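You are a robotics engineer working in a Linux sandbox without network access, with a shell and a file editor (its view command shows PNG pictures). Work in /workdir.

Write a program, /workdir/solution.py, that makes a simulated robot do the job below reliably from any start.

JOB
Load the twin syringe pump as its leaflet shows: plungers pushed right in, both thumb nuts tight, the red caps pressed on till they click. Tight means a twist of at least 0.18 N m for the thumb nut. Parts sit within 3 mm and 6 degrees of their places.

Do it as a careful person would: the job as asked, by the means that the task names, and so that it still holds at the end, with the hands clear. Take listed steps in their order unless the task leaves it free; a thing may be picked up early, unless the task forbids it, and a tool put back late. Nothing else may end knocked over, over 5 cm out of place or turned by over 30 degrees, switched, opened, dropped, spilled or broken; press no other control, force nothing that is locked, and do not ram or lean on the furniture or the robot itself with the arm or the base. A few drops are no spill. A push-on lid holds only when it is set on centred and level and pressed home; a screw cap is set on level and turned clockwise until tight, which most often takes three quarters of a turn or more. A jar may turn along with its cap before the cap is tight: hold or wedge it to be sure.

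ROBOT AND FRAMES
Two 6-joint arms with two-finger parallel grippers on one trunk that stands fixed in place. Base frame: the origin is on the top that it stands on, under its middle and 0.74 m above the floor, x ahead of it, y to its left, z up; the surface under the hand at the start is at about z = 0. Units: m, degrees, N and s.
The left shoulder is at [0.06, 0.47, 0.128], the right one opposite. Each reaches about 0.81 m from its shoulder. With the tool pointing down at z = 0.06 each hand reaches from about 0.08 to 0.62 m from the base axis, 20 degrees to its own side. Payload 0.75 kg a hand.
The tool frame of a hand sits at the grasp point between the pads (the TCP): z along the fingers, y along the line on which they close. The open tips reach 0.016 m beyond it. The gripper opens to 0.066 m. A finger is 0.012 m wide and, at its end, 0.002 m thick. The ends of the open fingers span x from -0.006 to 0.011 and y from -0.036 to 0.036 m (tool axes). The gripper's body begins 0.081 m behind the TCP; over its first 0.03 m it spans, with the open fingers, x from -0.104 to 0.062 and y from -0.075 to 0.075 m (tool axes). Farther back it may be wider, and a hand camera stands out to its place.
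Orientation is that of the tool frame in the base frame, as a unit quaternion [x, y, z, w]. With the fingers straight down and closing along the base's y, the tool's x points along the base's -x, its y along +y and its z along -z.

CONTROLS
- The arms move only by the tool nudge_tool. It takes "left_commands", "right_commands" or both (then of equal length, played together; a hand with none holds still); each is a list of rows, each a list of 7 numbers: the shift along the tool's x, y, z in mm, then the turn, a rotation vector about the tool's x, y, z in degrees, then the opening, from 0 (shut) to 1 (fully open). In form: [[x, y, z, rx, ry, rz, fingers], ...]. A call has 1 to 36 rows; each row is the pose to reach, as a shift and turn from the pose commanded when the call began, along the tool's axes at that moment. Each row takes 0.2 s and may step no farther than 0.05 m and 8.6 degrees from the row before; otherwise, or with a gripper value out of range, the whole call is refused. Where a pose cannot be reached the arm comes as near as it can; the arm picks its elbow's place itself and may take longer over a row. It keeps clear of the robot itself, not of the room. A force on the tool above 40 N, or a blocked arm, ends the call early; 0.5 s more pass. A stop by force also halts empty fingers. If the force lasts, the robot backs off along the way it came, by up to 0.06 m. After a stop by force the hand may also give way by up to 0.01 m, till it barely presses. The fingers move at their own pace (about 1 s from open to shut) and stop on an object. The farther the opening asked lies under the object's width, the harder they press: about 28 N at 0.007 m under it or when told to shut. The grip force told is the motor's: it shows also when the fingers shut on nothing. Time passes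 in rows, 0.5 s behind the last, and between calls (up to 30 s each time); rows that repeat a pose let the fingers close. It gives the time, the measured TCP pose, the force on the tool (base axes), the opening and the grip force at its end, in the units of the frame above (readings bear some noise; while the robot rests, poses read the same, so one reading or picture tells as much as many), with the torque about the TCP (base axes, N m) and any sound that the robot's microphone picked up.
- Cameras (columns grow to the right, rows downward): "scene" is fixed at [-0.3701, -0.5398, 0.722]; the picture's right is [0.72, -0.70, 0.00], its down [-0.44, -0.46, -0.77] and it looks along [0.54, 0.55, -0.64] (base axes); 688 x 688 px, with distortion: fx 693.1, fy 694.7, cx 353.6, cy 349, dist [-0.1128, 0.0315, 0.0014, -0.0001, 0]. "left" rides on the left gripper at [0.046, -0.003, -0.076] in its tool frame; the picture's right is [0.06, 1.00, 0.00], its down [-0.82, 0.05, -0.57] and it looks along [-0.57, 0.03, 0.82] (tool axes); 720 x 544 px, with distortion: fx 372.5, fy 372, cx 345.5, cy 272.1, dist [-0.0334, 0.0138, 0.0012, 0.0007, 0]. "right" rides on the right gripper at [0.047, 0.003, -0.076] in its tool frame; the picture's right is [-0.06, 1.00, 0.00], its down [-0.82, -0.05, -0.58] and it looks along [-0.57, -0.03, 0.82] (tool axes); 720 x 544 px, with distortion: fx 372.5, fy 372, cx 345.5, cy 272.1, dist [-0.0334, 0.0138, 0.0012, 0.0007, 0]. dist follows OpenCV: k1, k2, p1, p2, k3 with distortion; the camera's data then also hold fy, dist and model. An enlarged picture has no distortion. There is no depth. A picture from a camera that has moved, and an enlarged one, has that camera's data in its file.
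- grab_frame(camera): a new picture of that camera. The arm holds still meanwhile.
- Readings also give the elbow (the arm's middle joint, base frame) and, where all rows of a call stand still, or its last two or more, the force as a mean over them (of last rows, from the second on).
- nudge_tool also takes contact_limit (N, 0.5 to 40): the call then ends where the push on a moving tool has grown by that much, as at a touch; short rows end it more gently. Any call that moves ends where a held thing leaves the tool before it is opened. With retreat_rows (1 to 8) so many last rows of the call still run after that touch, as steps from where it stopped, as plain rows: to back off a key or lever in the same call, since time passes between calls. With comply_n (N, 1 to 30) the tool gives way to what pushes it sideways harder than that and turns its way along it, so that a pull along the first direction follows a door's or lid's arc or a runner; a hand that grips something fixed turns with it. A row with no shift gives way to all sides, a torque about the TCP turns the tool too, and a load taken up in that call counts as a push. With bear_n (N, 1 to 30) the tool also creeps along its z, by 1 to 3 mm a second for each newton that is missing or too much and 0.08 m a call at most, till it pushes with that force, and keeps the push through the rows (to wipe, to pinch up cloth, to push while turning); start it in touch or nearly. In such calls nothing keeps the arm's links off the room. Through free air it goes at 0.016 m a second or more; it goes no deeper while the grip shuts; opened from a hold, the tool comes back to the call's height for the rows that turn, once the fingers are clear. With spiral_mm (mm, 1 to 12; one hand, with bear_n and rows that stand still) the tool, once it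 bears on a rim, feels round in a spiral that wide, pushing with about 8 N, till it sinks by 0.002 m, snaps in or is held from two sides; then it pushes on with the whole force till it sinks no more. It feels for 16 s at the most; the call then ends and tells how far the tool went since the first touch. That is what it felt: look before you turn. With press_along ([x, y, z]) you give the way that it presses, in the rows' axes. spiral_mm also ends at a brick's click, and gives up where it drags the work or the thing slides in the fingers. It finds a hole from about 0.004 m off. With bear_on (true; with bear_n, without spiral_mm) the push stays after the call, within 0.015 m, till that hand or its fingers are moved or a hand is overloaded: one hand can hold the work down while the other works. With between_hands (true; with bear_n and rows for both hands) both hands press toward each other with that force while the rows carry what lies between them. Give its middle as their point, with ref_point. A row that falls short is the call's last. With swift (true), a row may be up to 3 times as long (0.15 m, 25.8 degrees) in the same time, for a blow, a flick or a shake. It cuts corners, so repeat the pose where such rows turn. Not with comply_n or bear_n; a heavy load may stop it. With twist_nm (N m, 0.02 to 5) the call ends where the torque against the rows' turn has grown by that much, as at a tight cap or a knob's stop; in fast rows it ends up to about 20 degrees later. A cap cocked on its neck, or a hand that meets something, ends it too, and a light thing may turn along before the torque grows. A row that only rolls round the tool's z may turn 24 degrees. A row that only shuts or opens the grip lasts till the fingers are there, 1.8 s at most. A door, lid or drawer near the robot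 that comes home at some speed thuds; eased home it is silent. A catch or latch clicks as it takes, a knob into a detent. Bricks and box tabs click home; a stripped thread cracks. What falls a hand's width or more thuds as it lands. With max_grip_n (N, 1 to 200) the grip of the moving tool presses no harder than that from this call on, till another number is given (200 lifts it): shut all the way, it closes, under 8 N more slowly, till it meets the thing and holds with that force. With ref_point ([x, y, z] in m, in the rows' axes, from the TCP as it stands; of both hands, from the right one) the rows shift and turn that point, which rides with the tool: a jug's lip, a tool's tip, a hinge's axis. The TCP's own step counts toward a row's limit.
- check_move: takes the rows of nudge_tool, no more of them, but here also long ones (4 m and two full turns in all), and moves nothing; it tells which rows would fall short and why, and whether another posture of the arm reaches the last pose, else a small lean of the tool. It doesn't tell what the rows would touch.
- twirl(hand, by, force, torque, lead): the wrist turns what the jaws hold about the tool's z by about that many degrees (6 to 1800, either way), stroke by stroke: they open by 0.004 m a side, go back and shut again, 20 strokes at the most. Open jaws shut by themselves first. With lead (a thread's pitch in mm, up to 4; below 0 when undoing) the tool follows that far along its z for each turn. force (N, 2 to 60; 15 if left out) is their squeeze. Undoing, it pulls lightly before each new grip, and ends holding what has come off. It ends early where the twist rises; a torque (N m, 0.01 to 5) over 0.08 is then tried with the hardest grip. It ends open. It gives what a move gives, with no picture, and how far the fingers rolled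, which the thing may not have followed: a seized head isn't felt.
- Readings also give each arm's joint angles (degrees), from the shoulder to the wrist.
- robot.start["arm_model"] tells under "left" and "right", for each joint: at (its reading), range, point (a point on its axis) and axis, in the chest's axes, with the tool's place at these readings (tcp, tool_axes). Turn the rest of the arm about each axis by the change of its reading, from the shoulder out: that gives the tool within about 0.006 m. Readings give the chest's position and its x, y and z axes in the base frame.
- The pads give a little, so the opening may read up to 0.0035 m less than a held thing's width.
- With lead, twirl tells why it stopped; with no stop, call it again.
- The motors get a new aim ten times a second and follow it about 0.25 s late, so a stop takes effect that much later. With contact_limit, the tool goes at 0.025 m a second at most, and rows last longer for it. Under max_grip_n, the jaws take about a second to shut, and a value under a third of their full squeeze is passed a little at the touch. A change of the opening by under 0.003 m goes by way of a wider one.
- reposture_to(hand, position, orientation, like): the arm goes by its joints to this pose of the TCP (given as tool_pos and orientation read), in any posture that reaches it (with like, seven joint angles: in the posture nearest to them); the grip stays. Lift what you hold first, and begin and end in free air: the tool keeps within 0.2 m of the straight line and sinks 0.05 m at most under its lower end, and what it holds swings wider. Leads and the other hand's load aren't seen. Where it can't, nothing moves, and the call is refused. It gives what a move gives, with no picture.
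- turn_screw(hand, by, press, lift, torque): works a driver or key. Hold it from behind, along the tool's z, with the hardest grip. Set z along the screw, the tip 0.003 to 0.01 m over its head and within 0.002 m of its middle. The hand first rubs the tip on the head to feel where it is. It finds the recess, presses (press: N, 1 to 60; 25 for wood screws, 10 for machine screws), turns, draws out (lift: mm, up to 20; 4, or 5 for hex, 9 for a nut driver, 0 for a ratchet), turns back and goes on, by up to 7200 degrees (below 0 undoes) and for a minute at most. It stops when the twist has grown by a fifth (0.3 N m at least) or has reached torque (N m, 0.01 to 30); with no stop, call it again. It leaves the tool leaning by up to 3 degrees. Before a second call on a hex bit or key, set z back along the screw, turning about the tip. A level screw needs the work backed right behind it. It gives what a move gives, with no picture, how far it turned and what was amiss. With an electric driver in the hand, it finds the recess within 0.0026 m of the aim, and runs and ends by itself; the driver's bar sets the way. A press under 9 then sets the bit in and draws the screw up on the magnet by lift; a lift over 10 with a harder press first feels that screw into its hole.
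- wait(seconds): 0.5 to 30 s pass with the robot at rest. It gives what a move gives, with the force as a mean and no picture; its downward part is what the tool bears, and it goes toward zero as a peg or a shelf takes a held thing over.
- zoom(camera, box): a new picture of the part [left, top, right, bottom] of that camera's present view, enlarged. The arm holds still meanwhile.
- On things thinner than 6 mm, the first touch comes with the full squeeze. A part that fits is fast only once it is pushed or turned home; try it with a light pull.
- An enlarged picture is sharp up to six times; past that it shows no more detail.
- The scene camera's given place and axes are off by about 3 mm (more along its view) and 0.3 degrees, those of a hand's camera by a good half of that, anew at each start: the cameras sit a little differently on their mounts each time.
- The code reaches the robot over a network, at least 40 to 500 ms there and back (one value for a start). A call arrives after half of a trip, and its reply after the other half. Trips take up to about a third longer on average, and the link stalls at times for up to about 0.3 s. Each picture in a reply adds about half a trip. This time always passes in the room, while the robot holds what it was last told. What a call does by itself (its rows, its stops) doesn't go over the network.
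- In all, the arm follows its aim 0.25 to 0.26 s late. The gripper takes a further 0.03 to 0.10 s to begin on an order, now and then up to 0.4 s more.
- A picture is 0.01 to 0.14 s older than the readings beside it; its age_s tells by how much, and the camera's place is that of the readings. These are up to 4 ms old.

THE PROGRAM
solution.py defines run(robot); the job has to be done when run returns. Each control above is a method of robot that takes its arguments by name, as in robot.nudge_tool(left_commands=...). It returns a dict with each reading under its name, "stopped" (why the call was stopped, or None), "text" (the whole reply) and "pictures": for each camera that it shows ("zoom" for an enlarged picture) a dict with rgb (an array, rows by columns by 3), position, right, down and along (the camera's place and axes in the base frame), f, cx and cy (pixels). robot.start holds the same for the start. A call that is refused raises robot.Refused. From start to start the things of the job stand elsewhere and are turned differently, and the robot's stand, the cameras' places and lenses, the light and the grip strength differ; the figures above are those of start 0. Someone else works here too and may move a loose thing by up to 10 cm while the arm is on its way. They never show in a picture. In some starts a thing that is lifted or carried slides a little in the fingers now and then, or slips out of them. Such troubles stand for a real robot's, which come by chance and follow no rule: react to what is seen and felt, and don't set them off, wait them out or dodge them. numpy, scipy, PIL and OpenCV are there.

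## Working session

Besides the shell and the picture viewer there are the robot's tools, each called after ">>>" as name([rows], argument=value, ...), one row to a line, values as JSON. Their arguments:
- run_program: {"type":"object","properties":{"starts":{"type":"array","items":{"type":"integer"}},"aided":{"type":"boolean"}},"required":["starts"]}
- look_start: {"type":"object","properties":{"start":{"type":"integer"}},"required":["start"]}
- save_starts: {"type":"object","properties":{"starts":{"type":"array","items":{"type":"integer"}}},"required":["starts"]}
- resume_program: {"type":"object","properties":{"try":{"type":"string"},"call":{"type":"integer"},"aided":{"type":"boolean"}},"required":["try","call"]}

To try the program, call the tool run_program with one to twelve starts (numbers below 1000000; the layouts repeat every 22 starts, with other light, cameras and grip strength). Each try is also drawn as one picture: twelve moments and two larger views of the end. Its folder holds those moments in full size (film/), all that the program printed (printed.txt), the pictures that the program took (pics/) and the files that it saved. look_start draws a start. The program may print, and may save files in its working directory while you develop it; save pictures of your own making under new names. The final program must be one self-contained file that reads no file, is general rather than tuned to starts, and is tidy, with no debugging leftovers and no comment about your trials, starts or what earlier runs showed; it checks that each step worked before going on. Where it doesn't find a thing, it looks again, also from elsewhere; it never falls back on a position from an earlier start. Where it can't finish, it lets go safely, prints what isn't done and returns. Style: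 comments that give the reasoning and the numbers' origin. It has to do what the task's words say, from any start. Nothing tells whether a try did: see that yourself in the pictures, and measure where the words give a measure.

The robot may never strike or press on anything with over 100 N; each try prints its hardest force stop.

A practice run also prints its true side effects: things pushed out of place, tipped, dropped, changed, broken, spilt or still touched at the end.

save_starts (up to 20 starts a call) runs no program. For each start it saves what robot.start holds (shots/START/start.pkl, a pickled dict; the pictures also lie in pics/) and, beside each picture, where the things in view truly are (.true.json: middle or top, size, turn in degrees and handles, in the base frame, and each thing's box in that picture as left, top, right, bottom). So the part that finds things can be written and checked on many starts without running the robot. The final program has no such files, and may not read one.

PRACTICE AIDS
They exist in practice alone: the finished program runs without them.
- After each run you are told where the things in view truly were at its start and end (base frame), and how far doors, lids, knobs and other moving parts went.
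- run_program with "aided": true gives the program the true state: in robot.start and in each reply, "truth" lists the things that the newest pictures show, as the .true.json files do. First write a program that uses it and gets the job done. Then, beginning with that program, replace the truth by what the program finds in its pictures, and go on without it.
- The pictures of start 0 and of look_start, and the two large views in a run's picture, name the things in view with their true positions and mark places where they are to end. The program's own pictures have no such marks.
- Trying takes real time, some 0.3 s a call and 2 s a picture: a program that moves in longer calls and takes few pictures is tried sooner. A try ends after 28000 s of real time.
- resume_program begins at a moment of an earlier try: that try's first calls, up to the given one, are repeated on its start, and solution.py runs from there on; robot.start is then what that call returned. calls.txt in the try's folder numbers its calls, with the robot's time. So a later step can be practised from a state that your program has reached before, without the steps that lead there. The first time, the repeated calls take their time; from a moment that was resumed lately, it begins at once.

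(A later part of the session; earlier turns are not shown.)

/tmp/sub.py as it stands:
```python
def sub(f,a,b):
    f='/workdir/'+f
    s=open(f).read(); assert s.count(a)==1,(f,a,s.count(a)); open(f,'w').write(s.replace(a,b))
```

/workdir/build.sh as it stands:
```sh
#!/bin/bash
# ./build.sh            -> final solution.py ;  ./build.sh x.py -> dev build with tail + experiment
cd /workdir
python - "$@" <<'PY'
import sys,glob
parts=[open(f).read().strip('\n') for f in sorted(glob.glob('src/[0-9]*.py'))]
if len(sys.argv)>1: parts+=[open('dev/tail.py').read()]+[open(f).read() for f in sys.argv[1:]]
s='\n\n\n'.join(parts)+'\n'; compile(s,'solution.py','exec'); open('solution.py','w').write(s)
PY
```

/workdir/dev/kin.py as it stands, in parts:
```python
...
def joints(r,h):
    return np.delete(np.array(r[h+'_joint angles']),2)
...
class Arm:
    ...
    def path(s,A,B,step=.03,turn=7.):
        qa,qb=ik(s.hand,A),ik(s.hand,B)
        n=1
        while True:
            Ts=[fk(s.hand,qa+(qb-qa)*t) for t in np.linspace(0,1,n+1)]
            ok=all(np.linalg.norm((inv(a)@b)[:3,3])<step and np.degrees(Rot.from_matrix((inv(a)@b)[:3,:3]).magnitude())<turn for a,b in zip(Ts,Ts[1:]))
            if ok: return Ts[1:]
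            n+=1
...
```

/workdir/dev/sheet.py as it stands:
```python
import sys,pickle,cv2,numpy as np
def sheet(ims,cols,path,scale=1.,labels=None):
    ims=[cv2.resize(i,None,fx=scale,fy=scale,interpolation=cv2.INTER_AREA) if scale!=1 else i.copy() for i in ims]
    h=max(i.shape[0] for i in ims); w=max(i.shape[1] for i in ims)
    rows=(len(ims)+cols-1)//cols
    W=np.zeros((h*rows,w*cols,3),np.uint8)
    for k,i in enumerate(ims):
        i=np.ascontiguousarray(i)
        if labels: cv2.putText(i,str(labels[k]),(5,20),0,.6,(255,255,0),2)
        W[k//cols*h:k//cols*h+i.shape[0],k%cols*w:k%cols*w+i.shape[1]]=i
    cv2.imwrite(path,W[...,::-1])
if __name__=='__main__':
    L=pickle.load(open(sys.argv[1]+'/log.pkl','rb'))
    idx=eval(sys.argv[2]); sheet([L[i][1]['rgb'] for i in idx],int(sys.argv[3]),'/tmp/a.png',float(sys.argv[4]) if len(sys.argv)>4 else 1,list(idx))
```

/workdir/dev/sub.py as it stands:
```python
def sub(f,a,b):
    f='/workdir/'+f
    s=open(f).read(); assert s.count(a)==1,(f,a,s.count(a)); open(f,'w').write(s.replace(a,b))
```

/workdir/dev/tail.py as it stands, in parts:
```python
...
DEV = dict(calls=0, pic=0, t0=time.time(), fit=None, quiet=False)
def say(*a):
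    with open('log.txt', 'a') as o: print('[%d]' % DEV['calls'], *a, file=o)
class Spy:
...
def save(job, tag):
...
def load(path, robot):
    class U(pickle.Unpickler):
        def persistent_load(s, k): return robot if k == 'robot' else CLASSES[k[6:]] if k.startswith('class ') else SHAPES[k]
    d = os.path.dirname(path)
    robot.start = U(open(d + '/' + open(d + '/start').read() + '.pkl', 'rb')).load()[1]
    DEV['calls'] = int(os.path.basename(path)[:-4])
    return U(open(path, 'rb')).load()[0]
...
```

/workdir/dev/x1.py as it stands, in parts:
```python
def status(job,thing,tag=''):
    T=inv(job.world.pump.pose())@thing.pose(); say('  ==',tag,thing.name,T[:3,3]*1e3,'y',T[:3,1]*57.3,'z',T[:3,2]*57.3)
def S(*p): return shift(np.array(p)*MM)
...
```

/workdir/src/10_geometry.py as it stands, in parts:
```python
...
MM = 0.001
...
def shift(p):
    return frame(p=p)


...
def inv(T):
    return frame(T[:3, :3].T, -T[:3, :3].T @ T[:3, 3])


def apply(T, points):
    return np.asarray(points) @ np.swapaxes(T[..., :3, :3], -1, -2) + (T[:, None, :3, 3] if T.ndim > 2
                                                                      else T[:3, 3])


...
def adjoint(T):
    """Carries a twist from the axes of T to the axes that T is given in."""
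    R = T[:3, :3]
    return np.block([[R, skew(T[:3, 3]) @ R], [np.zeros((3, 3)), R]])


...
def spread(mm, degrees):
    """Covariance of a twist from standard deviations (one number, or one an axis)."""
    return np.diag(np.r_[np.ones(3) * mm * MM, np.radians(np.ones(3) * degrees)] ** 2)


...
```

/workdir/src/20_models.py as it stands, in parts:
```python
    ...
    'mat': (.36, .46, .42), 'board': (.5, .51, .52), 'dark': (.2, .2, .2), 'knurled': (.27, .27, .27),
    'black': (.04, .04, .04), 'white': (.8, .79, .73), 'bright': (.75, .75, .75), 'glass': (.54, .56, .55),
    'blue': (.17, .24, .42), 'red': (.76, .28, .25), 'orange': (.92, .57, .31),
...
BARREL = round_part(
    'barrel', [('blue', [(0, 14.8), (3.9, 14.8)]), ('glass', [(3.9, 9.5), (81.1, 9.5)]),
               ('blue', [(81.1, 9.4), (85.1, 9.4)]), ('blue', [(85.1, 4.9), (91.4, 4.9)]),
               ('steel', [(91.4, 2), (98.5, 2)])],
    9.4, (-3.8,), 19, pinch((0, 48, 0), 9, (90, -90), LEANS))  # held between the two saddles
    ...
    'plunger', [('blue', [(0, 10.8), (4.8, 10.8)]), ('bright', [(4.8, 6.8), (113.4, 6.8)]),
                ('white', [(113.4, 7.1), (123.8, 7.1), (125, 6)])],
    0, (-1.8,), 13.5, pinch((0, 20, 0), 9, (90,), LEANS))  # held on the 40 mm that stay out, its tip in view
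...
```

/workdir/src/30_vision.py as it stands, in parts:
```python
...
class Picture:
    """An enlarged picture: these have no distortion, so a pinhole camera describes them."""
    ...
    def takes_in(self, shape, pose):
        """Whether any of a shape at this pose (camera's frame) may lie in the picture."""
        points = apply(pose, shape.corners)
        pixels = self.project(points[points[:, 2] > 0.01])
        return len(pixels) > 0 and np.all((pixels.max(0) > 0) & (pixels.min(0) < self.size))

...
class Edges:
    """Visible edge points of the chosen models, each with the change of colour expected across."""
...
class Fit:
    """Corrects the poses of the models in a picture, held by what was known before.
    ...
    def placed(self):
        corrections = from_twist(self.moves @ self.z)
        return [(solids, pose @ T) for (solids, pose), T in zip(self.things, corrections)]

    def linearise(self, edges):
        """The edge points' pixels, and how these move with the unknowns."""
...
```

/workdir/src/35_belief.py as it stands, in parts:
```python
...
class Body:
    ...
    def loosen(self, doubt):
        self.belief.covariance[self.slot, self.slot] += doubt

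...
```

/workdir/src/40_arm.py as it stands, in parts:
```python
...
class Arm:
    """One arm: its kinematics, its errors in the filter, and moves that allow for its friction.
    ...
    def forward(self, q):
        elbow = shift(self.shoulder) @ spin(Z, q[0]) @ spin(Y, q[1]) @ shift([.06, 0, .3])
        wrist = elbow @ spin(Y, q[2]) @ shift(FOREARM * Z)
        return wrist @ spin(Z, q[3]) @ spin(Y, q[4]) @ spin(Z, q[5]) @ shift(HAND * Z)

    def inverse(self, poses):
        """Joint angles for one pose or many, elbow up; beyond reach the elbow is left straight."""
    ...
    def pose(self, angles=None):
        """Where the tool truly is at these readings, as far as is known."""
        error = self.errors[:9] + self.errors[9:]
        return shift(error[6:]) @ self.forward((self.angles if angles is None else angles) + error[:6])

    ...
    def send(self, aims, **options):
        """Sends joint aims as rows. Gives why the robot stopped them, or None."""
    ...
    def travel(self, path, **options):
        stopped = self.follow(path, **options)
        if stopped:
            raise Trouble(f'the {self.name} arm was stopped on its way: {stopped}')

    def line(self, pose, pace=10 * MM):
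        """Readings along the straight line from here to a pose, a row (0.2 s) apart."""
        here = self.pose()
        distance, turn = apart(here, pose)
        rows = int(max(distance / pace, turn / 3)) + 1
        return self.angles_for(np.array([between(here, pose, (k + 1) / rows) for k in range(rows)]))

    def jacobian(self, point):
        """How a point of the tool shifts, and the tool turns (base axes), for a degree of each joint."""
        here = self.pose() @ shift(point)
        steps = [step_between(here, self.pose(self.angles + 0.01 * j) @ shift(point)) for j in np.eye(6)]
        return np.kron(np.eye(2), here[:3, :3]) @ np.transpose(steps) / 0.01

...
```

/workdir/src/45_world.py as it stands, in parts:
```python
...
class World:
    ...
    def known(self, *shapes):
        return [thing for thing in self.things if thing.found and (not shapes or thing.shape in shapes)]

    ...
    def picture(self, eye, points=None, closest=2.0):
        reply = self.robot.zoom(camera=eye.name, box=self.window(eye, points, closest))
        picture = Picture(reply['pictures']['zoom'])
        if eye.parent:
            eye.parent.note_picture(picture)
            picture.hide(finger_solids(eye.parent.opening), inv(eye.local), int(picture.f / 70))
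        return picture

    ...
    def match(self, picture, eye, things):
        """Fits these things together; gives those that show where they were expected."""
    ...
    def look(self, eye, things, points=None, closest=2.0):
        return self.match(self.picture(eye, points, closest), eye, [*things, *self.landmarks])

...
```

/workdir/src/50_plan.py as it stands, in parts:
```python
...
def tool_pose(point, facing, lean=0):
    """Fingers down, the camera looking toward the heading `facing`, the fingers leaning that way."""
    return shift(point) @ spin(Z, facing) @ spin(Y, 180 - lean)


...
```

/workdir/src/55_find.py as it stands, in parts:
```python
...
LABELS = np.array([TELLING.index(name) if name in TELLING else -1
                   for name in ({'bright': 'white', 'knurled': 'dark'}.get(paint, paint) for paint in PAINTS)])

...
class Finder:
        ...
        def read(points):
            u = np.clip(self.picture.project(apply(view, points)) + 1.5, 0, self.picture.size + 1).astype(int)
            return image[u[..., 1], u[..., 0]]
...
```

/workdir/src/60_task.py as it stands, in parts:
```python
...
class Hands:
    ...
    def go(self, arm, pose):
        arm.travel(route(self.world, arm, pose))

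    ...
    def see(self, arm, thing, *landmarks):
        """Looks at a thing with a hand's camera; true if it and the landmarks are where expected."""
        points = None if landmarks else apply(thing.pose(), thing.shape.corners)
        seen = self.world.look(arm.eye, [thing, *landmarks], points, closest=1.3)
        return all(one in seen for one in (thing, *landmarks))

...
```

```bash
cd /workdir && cat runs/027_start0/log.txt | cut -c1-130
```

```text
[440] CHECKPOINT start
[444] look right pump 0.88/104 board 0.94/88 barre 0.75/42 plung 0.76/70 cam [ 0.2 -0.4  0.  -0.  -0.   0.1] 0.2s
[444] align [0.2 0.1 0.1] [-0.3 -0.5 -0.1]
[445]    press left 13.0 push 0.0 [0.4 0.  0.6] [0.1 0.1 0.5] F [ -1.9 -10.7  -0.8]
[447] look right pump 0.89/108 board 0.95/87 barre 0.74/42 plung 0.81/70 cam [-0.   0.   0.1 -0.   0.  -0. ] 0.3s
[447]   ==  plunger [ -34.7 -159.3   76.6] y [ 0.  57.3 -0.4] z [-0.7  0.4 57.3]
[447]      tip [-34.6 -34.3  75.8]
[448]    press left 22.2 push 0.0 [-0.8 -0.   0.4] [0.3 0.3 0. ] F [-1.5 -8.2 -1. ]
[450] look right pump 0.90/113 board 0.94/87 barre 0.75/42 plung 0.83/72 cam [ 0.1 -0.1 -0.1  0.   0.   0. ] 0.3s
[450]   ==  plunger [ -36.4 -158.7   75.3] y [-0.5 57.3 -0.2] z [-0.6  0.2 57.3]
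[450]      tip [-37.5 -33.7  74.9]
[451]    press left 44.6 push 0.0 [-3.1 -0.  -0.5] [-0.1  0.5 -0.3] F [ -3.1 -10.2  -1. ]
[452]    press left 43.4 push 1.0 [-2.3 -0.   0.4] [ 0.1  0.2 -0.3] F [-0.6 -4.   0.3]
[453]    press left 43.3 push 1.0 [-2.2 -0.   0.5] [ 0.1  0.2 -0.3] F [-1.6 -8.  -1.1]
[454]    press left 41.6 push 2.0 [-2.4 -0.   1.9] [-0.2 -0.2 -0. ] F [-0.9 -5.5 -1. ]
[455]    press left 41.1 push 2.0 [-2.1 -0.   1.8] [-0.1 -0.3 -0. ] F [-2.7 -9.7 -0.4]
[456]    press left 38.4 push 3.0 [-1.4 -0.   2.8] [-0.1 -0.5 -0. ] F [ -2.6 -10.6  -1. ]
[457]    press left 36.6 push 3.0 [-1.1 -0.   1.9] [-0.1 -0.3 -0. ] F [ -2.2 -10.3  -1.4]
[458]    press left 35.1 push 3.0 [-0.6 -0.   2.4] [-0.1 -0.5 -0. ] F [ -2.2 -11.6  -0.6]
[459]    press left 33.2 push 3.0 [0.1 0.  0.8] [-0.2 -0.1 -0.1] F [ -2.1 -10.2  -1.3]
[460]    press left 31.4 push 3.0 [0.5 0.  0.8] [-0.1  0.  -0.1] F [ -1.5 -10.2  -1.6]
[461]    press left 29.4 push 3.0 [1.3 0.  0.6] [-0.1  0.  -0.1] F [ -0.9 -11.4  -1.8]
[462]    press left 27.5 push 3.0 [1.5 0.  0.6] [-0.1  0.  -0.1] F [ -2.4 -11.   -1.9]
[463]    press left 25.9 push 3.0 [1.8 0.  1. ] [-0.1  0.  -0.1] F [ -0.1 -10.5  -1.6]
[464]    press left 24.5 push 3.0 [ 1.1  0.  -0. ] [-0.1  0.  -0.1] F [ -1.  -11.4  -0.9]
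[465]    press left 22.3 push 3.0 [ 0.7  0.  -0.6] [-0.1  0.  -0.1] F [ -1.5 -11.7  -0.8]
[466]    press left 20.6 push 3.0 [ 0.9  0.  -0.8] [0.2 0.1 0.3] F [-0.6 -9.4  0.6]
[467]    press left 20.5 push 3.0 [ 0.9  0.  -0.9] [0.2 0.2 0.4] F [ -1.5 -14.9  -0.5]
[469] look right pump 0.91/171 barre 0.76/48 plung 0.81/70 cam [ 0.1  0.  -0.2  0.  -0.   0. ] 0.2s
[469]   ==  plunger [ -33.7 -136.2   75.2] y [ 0.4 57.3 -0.6] z [-0.4  0.6 57.3]
[469]      tip [-32.8 -11.2  73.8]
[470]    press left 57.0 push 0.0 [ 1.4  0.  -0.7] [0.1 0.3 0.5] F [-1.7 -6.3  1.2]
[471]    press left 56.9 push 2.0 [ 1.8  0.  -1.5] [0.3 0.5 0.3] F [-2.  -8.6  0.6]
[472]    press left 56.8 push 4.0 [ 1.8  0.  -1.5] [0.1 0.5 0.3] F [ 0.7 -5.8  2.4]
[473]    press left 56.7 push 6.0 [ 1.6  0.  -1.5] [-0.   0.4  0.1] F [ 1.6 -4.5  4.1]
[475] look right pump 0.92/155 barre 0.76/46 plung 0.81/71 cam [ 0.   0.1  0.2 -0.1  0.  -0. ] 0.2s
[475]   ==  plunger [ -33.5 -138.2   68.9] y [ 0.1 57.3 -0.4] z [-0.1  0.4 57.3]
[475]      tip [-33.4 -13.2  68. ]
[476]    press left 94.2 push 0.0 [ 1.1  0.  -6.2] [-0.2  0.5  0.1] F [-1.  -4.6 -3.4]
[477]    press left 91.8 push 2.7 [ 0.1  0.  -1.9] [-0.1  0.2  0.1] F [-0.3 -2.7 -2.5]
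[478]    press left 91.8 push 2.7 [-0.1 -0.  -0.4] [-0.1  0.4 -0.1] F [ -1.5 -12.3  -3. ]
[479]    press left 91.7 push 5.3 [-0.  -0.   0.1] [-0.1  0.4 -0.1] F [ -0.7 -14.2  -2.3]
[480]    press left 91.5 push 8.0 [0.2 0.  0.3] [-0.1  0.4  0. ] F [  0.4 -10.5   1.3]
[482] look right pump 0.92/171 barre 0.75/48 plung 0.84/70 cam [ 0.1 -0.1  0.   0.  -0.   0. ] 0.2s
[482]   ==  plunger [ -34.  -136.    74.5] y [-0.2 57.3 -0.2] z [-0.1  0.2 57.3]
[482]      tip [-34.4 -11.   74.1]
[482] CHECKPOINT in
[485] look right pump 0.90/244 barre 0.74/45 plung 0.78/74 cam [-0.   0.2 -0.4  0.1 -0.1  0.2] 0.1s
[485]   ==  plunger [ -36.5 -137.9   69. ] y [ 0.8 57.3  1. ] z [-0.  -1.  57.3]
[485]   ==  barrel [-33.9  -6.7  75.4] y [-0.2 57.3 -0. ] z [ 0.1  0.  57.3]
[485] CHECKPOINT end
```

```bash
cd /workdir && python - <<'E'
import sys; sys.path.insert(0,'/workdir/dev')
from sheet import sheet
import cv2,pickle
def raw(r,i): return cv2.imdecode(pickle.load(open(f'/workdir/runs/{r}_start0/v/{i:04d}.pkl','rb'))['jpg'],1)[...,::-1]
def ov(r,i): return cv2.imread(f'/workdir/runs/{r}_start0/v/{i:04d}.jpg')[...,::-1]
up=lambda a,k:cv2.resize(a,None,fx=k,fy=k,interpolation=cv2.INTER_CUBIC)
sheet([ov('027',482),up(raw('027',482)[364:544,280:460],3)],2,'/tmp/a.png',1)
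E
```

```text
(no output)
```

View /tmp/a.png

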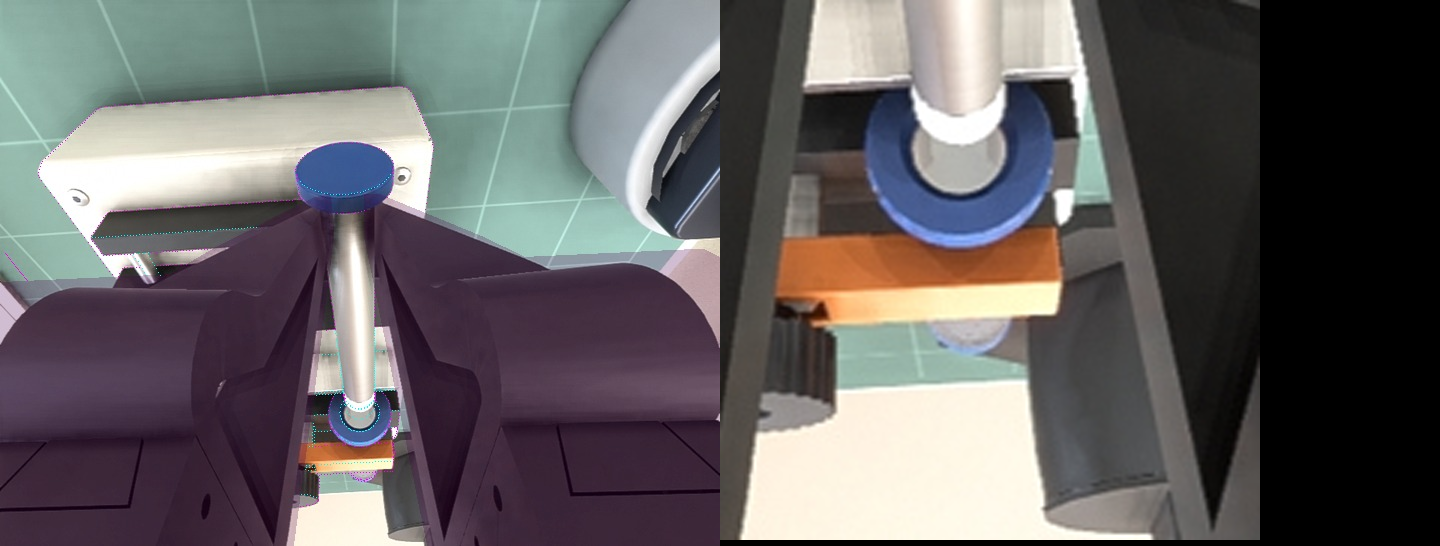

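```bash
cd /workdir && cat > dev/z.py <<'E'
# z.py RUN id x0 y0 x1 y1 scale -> enlarged overlay of all things as believed
exec(open('/workdir/dev/lib.py').read())
from sheet import sheet
SH={s.name:s for s in list(globals().values()) if isinstance(s,Shape)}
def zoomed(run,i,x0,y0,x1,y1,k):
    d=pickle.load(open(sorted(glob.glob(f'/workdir/runs/{run}*/v/{int(i):04d}.pkl'))[-1],'rb'))
    p=Picture(dict(d['shot'],rgb=cv2.imdecode(d['jpg'],1)[...,::-1]))
    th=[(SH[t[0]].solids,t[1]) for t in d['things']]; ch=[j for j,t in enumerate(d['things']) if p.takes_in(SH[t[0]],t[1])]
    fit=Fit(p,th,np.zeros((len(th),6,1))); e=Edges(p,fit.placed(),ch,2.5); u,_=fit.linearise(e)
    im=cv2.resize(p.rgb[y0:y1,x0:x1],None,fx=k,fy=k,interpolation=cv2.INTER_CUBIC)
    for q,s in zip((u-[x0,y0]+.5)*k,e.signed): cv2.circle(im,tuple(q.astype(int)),1,(255,0,255) if s else (0,200,0),-1)
    return im
if __name__=='__main__':
    a=sys.argv; sheet([zoomed(a[1],i,*map(int,a[3:7]),float(a[7])) for i in a[2].split(',')],3,'/tmp/a.png')
E
python dev/z.py 027 482,447 300 350 420 470 5
cat > dev/x3.py <<'E'
def run(robot):
    job=load('/workdir/runs/027_start0/ck/482.pkl',Spy(robot)); w=job.world; arm=w.right; thing=arm.load
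    save(job,'start'); barrel=min(w.known(BARREL),key=lambda b:b.local[0,3])
    P=w.pump.pose(); pts=apply(P,np.array([[-50,-30,55],[-20,5,95.]])*MM)
    w.match(w.picture(w.scene,pts,6),w.scene,[w.pump])
    tool=tool_pose(apply(P,[-.045,.03,.16]),-80,0)
    job.go(w.left,tool); w.look(w.left.eye,[])
    w.match(w.picture(w.left.eye,pts,4),w.left.eye,[w.pump])
E
./build.sh dev/x1.py dev/x3.py
```

```text
(no output)
```

View /tmp/a.png

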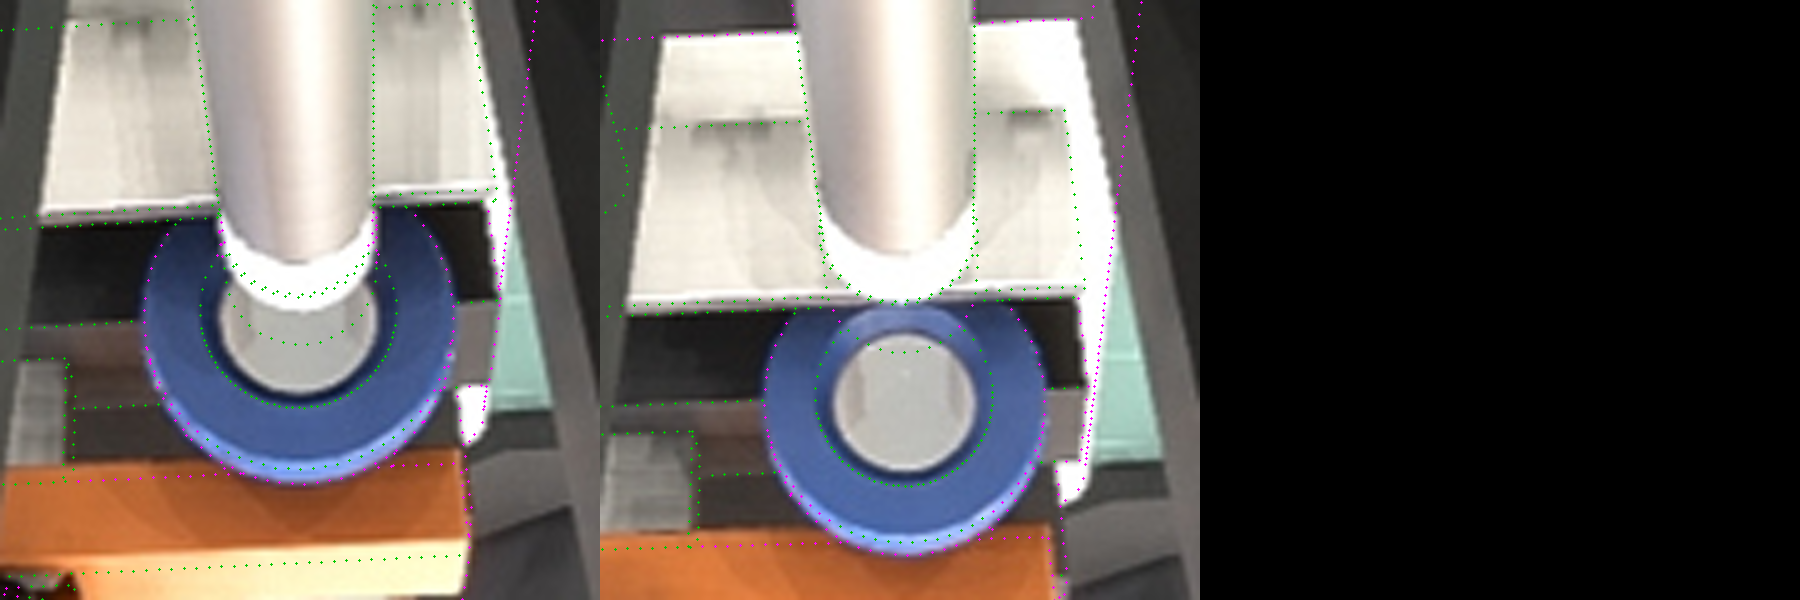

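```bash
cd /workdir && python dev/z.py 026 429,432,440 300 350 420 470 4 && cp /tmp/a.png /tmp/b.png && python dev/z.py 026 429,432,440 280 120 420 240 3.43 && python -c "
import cv2,numpy as np
a,b=cv2.imread('/tmp/a.png'),cv2.imread('/tmp/b.png'); w=min(a.shape[1],b.shape[1]); cv2.imwrite('/tmp/a.png',np.r_[a[:,:w],b[:,:w]])"
```

```text
(no output)
```

View /tmp/a.png

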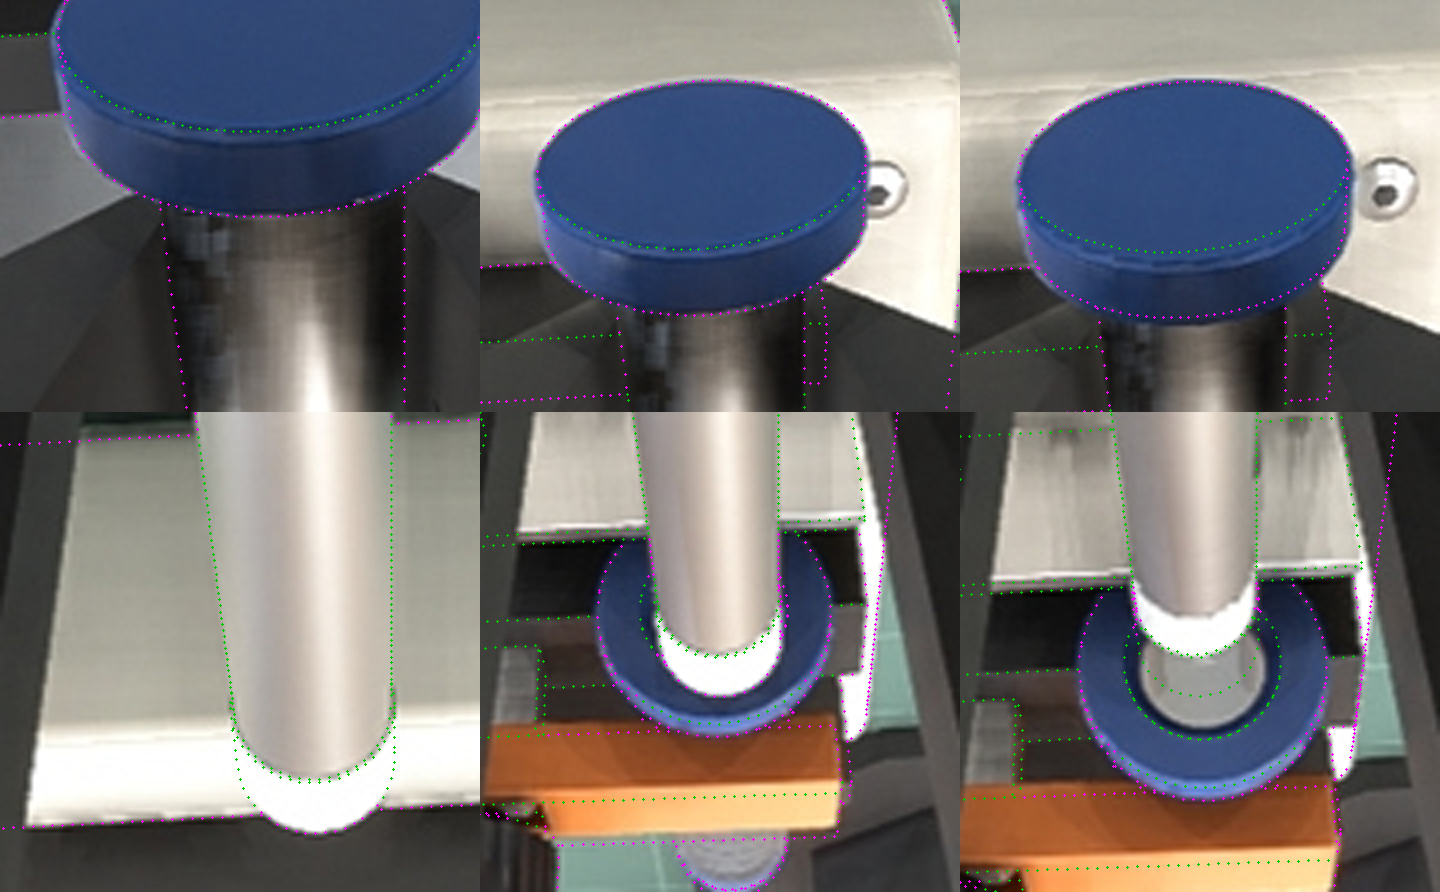

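```bash
cd /workdir && python - <<'E'
exec(open('dev/sub.py').read())
sub('src/20_models.py',"'bright': (.75, .75, .75),","'bright': (.72, .72, .72), 'seal': (.97, .97, .95),")
sub('src/20_models.py',"('white', [(113.4, 7.1)","('seal', [(113.4, 7.1)")
sub('src/55_find.py',"{'bright': 'white',","{'bright': 'white', 'seal': 'white',")
sub('src/60_task.py','''        points = None if landmarks else''','''        if thing is arm.load:  # a pinch lets a part slide between the pads and pivot on them
            own = adjoint(inv(thing.local))
            thing.loosen(own @ spread([0.6, 0.1, 0.6], [0.2, 1.5, 0.2]) @ own.T)
        points = None if landmarks else''')
open('dev/tail.py','a').write('''
_send=Arm.send
def send_(s,aims,**k):
    aims=list(aims); b=(s.aim,s.angles); r=_send(s,aims,**k)
    w=np.r_[s.reply[s.name+'_force'],s.reply[s.name+'_ft_torque']]
    with open('joints.pkl','ab') as o: pickle.dump(dict(call=DEV['calls'],arm=s.name,aim0=b[0],q0=b[1],aims=np.array(aims),q=s.angles,tau=-np.degrees(s.jacobian(np.zeros(3)).T@w),load=s.load and s.load.name,stop=r,tag=DEV.get('tag')),o)
    return r
Arm.send=send_
''')
E
cat > dev/x3.py <<'E'
def run(robot):
    job=load('/workdir/runs/027_start0/ck/482.pkl',Spy(robot)); w=job.world; arm=w.right; thing=arm.load
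    save(job,'start'); barrel=min(w.known(BARREL),key=lambda b:b.local[0,3])
    arm.travel(arm.line(S(0,-8,0)@arm.pose()))
    for k in range(2):
        job.see(arm,thing,w.pump,barrel); status(job,thing); say('     tip',apply(inv(w.pump.pose())@thing.pose(),.125*Y)*1e3)
    arm.travel(arm.line(S(0,-30,25)@arm.pose()))
    for arm,ways in ((w.right,(Y,-Y,Y,Z,-Z,X,-X)),(w.left,(-Y,Y,-Y,-Z,Z,-Z,X,-X))):
        if arm is w.left: job.go(arm,tool_pose([.2,.22,.2],-90,10))
        for way in ways:
            DEV['tag']=tuple(way)
            for k in range(8):
                d=arm.inverse(shift(way*.003)@arm.forward(arm.aim))-arm.aim
                arm.send(np.linspace(arm.aim,arm.aim+d,5)[1:])
E
./build.sh dev/x1.py dev/x3.py
```

```text
(no output)
```

>>> resume_program(try="027_start0", call=482)

```text
start 0: the program ran to its end; ended at 916 s after 125 calls; force stops 0; side effects: sp plunger0 is still touched; picture: runs/028_start0/film.png
truly, at the start (base frame, m): syringe pump middle [0.18, 0.12, 0.056], turned -90.0 degrees; syringe barrel middle [0.08, -0.114, 0.029], turned -95.0 degrees; plunger middle [0.185, -0.116, 0.029], turned -94.0 degrees; syringe barrel middle [0.13, -0.113, 0.029], turned -93.0 degrees; plunger middle [0.235, -0.116, 0.029], turned -78.0 degrees; clamp bar middle [-0.011, -0.247, 0.005], turned -135.0 degrees; pusher yoke middle [0.332, -0.216, 0.017], turned 94.0 degrees; tip cap middle [0.08, -0.225, 0.029], turned 0.0 degrees; thumb nut middle [0.161, -0.234, 0.017], turned -99.0 degrees; tip cap middle [0.125, -0.225, 0.029], turned 0.0 degrees; thumb nut middle [0.256, -0.271, 0.017], turned 79.0 degrees; green collection tube middle [0.399, -0.552, 0.043], turned -90.0 degrees; red collection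 tube middle [0.355, -0.552, 0.043], turned -90.0 degrees; vacuum gauge middle [0.449, -0.552, 0.03], turned -90.0 degrees; blue collection tube middle [0.311, -0.552, 0.043], turned -90.0 degrees; extraction cartridge middle [0.399, -0.6, 0.043], turned -90.0 degrees
truly, at the end (base frame, m): syringe pump middle [0.18, 0.12, 0.056], turned -90.0 degrees; syringe barrel middle [0.146, 0.164, 0.082], turned -99.0 degrees; plunger middle [0.15, 0.028, 0.117], turned 48.0 degrees; syringe barrel middle [0.214, 0.165, 0.082], turned -102.0 degrees; plunger middle [0.235, -0.116, 0.029], turned -45.0 degrees; clamp bar middle [0.179, 0.133, 0.096], turned -91.0 degrees; pusher yoke middle [0.332, -0.216, 0.017], turned 94.0 degrees; tip cap middle [0.08, -0.225, 0.029], turned 0.0 degrees; thumb nut middle [0.18, 0.132, 0.107], turned -168.0 degrees; tip cap middle [0.125, -0.225, 0.029], turned 0.0 degrees; thumb nut middle [0.256, -0.271, 0.017], turned 79.0 degrees; parts board middle [0.16, -0.205, 0.013], turned -90.0 degrees; syringe pump leaflet middle [0.445, 0.084, 0.133], turned -98.0 degrees
```

```bash
cd /workdir && cat runs/028_start0/log.txt | cut -c1-130; cat > dev/j.py <<'E'
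import pickle,numpy as np,glob
np.set_printoptions(precision=2,suppress=True,linewidth=200,sign=' ',floatmode='fixed')
def J(run):
    out=[]
    with open(sorted(glob.glob(f'/workdir/runs/{run}*/joints.pkl'))[-1],'rb') as f:
        while True:
            try: out.append(pickle.load(f))
            except EOFError: return out
KP=np.array([0.75, 2.2, 3.3, 0.9, 1.5, 0.28])
E
python - <<'E'
exec(open('/workdir/dev/j.py').read())
for d in [d for d in J('028') if d['tag']][:32]:
    print(np.array(d['tag'],int),'dq',d['q']-d['q0'],'lag',d['aims'][-1]-d['q'],'tau/kp',d['tau']/KP)
E
```

```text
[482] CHECKPOINT start
[484] look right pump 0.92/143 board 0.95/3 barre 0.77/44 plung 0.85/76 | pump 0.92/144 barre 0.77/44 plung 0.85/77 cam [-0.1  0.1
[484]   ==  plunger [ -32.8 -144.3   78.9] y [-0.1 57.3 -1. ] z [-0.4  1.  57.3]
[484]      tip [-33.  -19.3  76.8]
[485] look right pump 0.91/146 board 0.95/6 barre 0.78/45 plung 0.85/77 | pump 0.91/145 barre 0.79/45 plung 0.85/76 cam [-0.  -0.1
[485]   ==  plunger [ -32.8 -144.5   78.6] y [-0.1 57.3 -0.9] z [-0.5  0.9 57.3]
[485]      tip [-32.9 -19.5  76.6]
[ 0  1  0] dq [-0.03 -0.04  0.05 -0.04  0.15 -0.01] lag [-0.31 -1.05 -0.17  1.26 -0.38 -0.69] tau/kp [-0.31 -0.35 -0.07 -0.13  0.16 -0.24]
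[ 0  1  0] dq [-0.05  0.04 -0.74  0.10  0.40 -0.22] lag [-0.18 -0.56 -0.17  1.11 -0.58 -0.35] tau/kp [-0.04 -0.61 -1.04  0.17 -1.18  0.25]
[ 0  1  0] dq [ 0.02  0.27 -0.33 -0.08 -0.04  0.06] lag [-0.11 -0.30 -0.58  1.15 -0.33 -0.28] tau/kp [-0.03 -0.49 -1.24  0.20 -1.63  0.10]
[ 0  1  0] dq [-0.00  0.46 -0.89  0.03  0.27  0.01] lag [-0.02 -0.23 -0.45  1.08 -0.39 -0.17] tau/kp [-0.05 -0.48 -1.13  0.17 -1.39  0.19]
[ 0  1  0] dq [-0.01  0.42 -0.54 -0.01  0.11  0.08] lag [ 0.08 -0.12 -0.67  1.05 -0.27 -0.13] tau/kp [-0.22 -0.32 -0.95  0.05 -1.27  0.23]
[ 0  1  0] dq [ 0.02  0.63 -0.80 -0.05  0.33 -0.02] lag [ 0.14 -0.22 -0.64  1.06 -0.39  0.01] tau/kp [-0.16 -0.41 -1.09  0.14 -1.41  0.31]
[ 0  1  0] dq [-0.01  0.53 -0.79  0.05 -0.07  0.21] lag [ 0.24 -0.21 -0.62  0.96 -0.08 -0.08] tau/kp [ 0.59 -0.34 -1.07  0.37 -1.48  0.31]
[ 0  1  0] dq [ 0.07  0.38 -0.52 -0.10  0.04  0.11] lag [ 0.25 -0.06 -0.88  1.02  0.11 -0.08] tau/kp [ 0.49 -0.44 -1.06  0.39 -1.33  0.47]
[ 0 -1  0] dq [ 0.05  0.01 -0.02 -0.08 -0.09  0.09] lag [ 0.11 -0.61 -0.08  1.14 -0.03 -0.28] tau/kp [ 0.85  0.26  0.55  0.25  0.63  0.27]
[ 0 -1  0] dq [-0.01  0.08  0.38  0.11 -0.11 -0.08] lag [ 0.04 -1.22  0.31  1.07 -0.15 -0.32] tau/kp [ 0.72  0.27  0.99  0.11  1.29 -0.06]
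[ 0 -1  0] dq [-0.00 -0.22  0.82  0.06 -0.33 -0.14] lag [-0.04 -1.54  0.26  1.06 -0.05 -0.31] tau/kp [-0.26 -0.08  0.92 -0.18  1.40 -0.25]
[ 0 -1  0] dq [-0.00 -0.44  0.64 -0.01 -0.21  0.15] lag [-0.12 -1.63  0.38  1.11 -0.06 -0.58] tau/kp [-0.39 -0.06  1.03 -0.33  1.55 -0.44]
[ 0 -1  0] dq [-0.02 -0.68  0.84  0.01 -0.16 -0.03] lag [-0.19 -1.48  0.29  1.14 -0.11 -0.67] tau/kp [ 0.07 -0.20  0.86 -0.10  1.36 -0.28]
[ 0 -1  0] dq [ 0.05 -0.52  0.70  0.02 -0.18 -0.13] lag [-0.33 -1.49  0.33  1.16 -0.13 -0.66] tau/kp [ 0.12 -0.06  1.04 -0.11  1.53 -0.29]
[ 0 -1  0] dq [-0.01 -0.60  0.71 -0.06 -0.21  0.01] lag [-0.41 -1.42  0.36  1.26 -0.13 -0.79] tau/kp [-0.91  0.01  0.95 -0.36  1.41 -0.23]
[ 0 -1  0] dq [-0.05 -0.66  1.01  0.10 -0.24 -0.12] lag [-0.45 -1.28  0.08  1.21 -0.08 -0.80] tau/kp [-0.28 -0.04  1.02 -0.23  1.51 -0.20]
[ 0  1  0] dq [-0.01 -0.01 -0.12 -0.05  0.28  0.03] lag [-0.35 -0.74 -0.54  1.22 -0.17 -0.70] tau/kp [-0.42 -0.78 -0.74 -0.02 -0.61 -0.15]
[ 0  1  0] dq [-0.06 -0.01 -0.50  0.09 -0.06 -0.17] lag [-0.20 -0.20 -0.77  1.09  0.09 -0.41] tau/kp [-0.53 -0.50 -1.04  0.03 -1.25 -0.00]
[ 0  1  0] dq [ 0.04  0.44 -0.86 -0.10  0.32  0.11] lag [-0.15 -0.11 -0.65  1.14 -0.03 -0.39] tau/kp [-0.12 -0.59 -1.18  0.11 -1.38  0.02]
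[ 0  1  0] dq [-0.01  0.49 -0.60 -0.00  0.11 -0.00] lag [-0.05 -0.07 -0.81  1.10  0.08 -0.26] tau/kp [ 0.14 -0.48 -1.12  0.19 -1.36  0.10]
[ 0  1  0] dq [ 0.06  0.54 -0.90 -0.10  0.25  0.13] lag [-0.02 -0.08 -0.67  1.17  0.04 -0.27] tau/kp [ 0.26 -0.34 -1.05  0.28 -1.36  0.33]
[ 0  1  0] dq [-0.08  0.42 -0.42  0.09  0.10 -0.11] lag [ 0.14  0.04 -1.02  1.03  0.16 -0.03] tau/kp [ 0.35 -0.24 -1.06  0.28 -1.50  0.21]
[ 0  1  0] dq [ 0.07  0.64 -0.91 -0.13  0.16  0.30] lag [ 0.16 -0.07 -0.88  1.12  0.23 -0.21] tau/kp [ 0.39 -0.49 -1.17  0.37 -1.45  0.39]
[ 0  1  0] dq [ 0.01  0.67 -1.00  0.05  0.42  0.02] lag [ 0.23 -0.20 -0.67  1.03  0.05 -0.11] tau/kp [ 0.11 -0.40 -1.07  0.19 -1.37  0.27]
[ 0  0  1] dq [ 0.02  0.03 -0.39  0.05  0.46  0.03] lag [ 0.21 -0.38 -0.65  0.96  0.11 -0.08] tau/kp [ 0.53 -0.42 -0.93  0.30 -1.11  0.13]
[ 0  0  1] dq [ 0.07  0.06 -0.23 -0.19  0.38  0.16] lag [ 0.14 -0.58 -0.81  1.12  0.26 -0.19] tau/kp [-0.22 -0.77 -0.97  0.07 -1.00  0.30]
[ 0  0  1] dq [ 0.03 -0.04 -0.43 -0.03  0.47  0.07] lag [ 0.11 -0.68 -0.76  1.12  0.31 -0.21] tau/kp [ 1.05 -0.62 -0.76  0.54 -0.77  0.45]
[ 0  0  1] dq [-0.07  0.01 -0.48  0.08  0.85 -0.06] lag [ 0.18 -0.82 -0.67  1.01 -0.01 -0.10] tau/kp [ 0.27 -0.72 -0.80  0.22 -0.76  0.31]
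[ 0  0  1] dq [ 0.16 -0.05 -0.25 -0.06  0.28  0.20] lag [ 0.02 -0.90 -0.82  1.04  0.23 -0.24] tau/kp [ 0.01 -0.77 -0.74  0.13 -0.63  0.35]
[ 0  0  1] dq [-0.04  0.05 -0.43  0.13  0.58 -0.06] lag [ 0.06 -1.08 -0.80  0.88  0.18 -0.13] tau/kp [ 0.13 -0.84 -0.61  0.16 -0.39  0.28]
[ 0  0  1] dq [ 0.05 -0.06 -0.40 -0.14  0.51  0.13] lag [ 0.02 -1.14 -0.81  1.00  0.20 -0.21] tau/kp [ 0.11 -1.01 -0.68  0.16 -0.39  0.28]
[ 0  0  1] dq [-0.01 -0.07 -0.47  0.01  0.54 -0.15] lag [ 0.03 -1.19 -0.76  0.97  0.19 -0.01] tau/kp [-0.06 -1.02 -0.63  0.10 -0.29  0.23]
```

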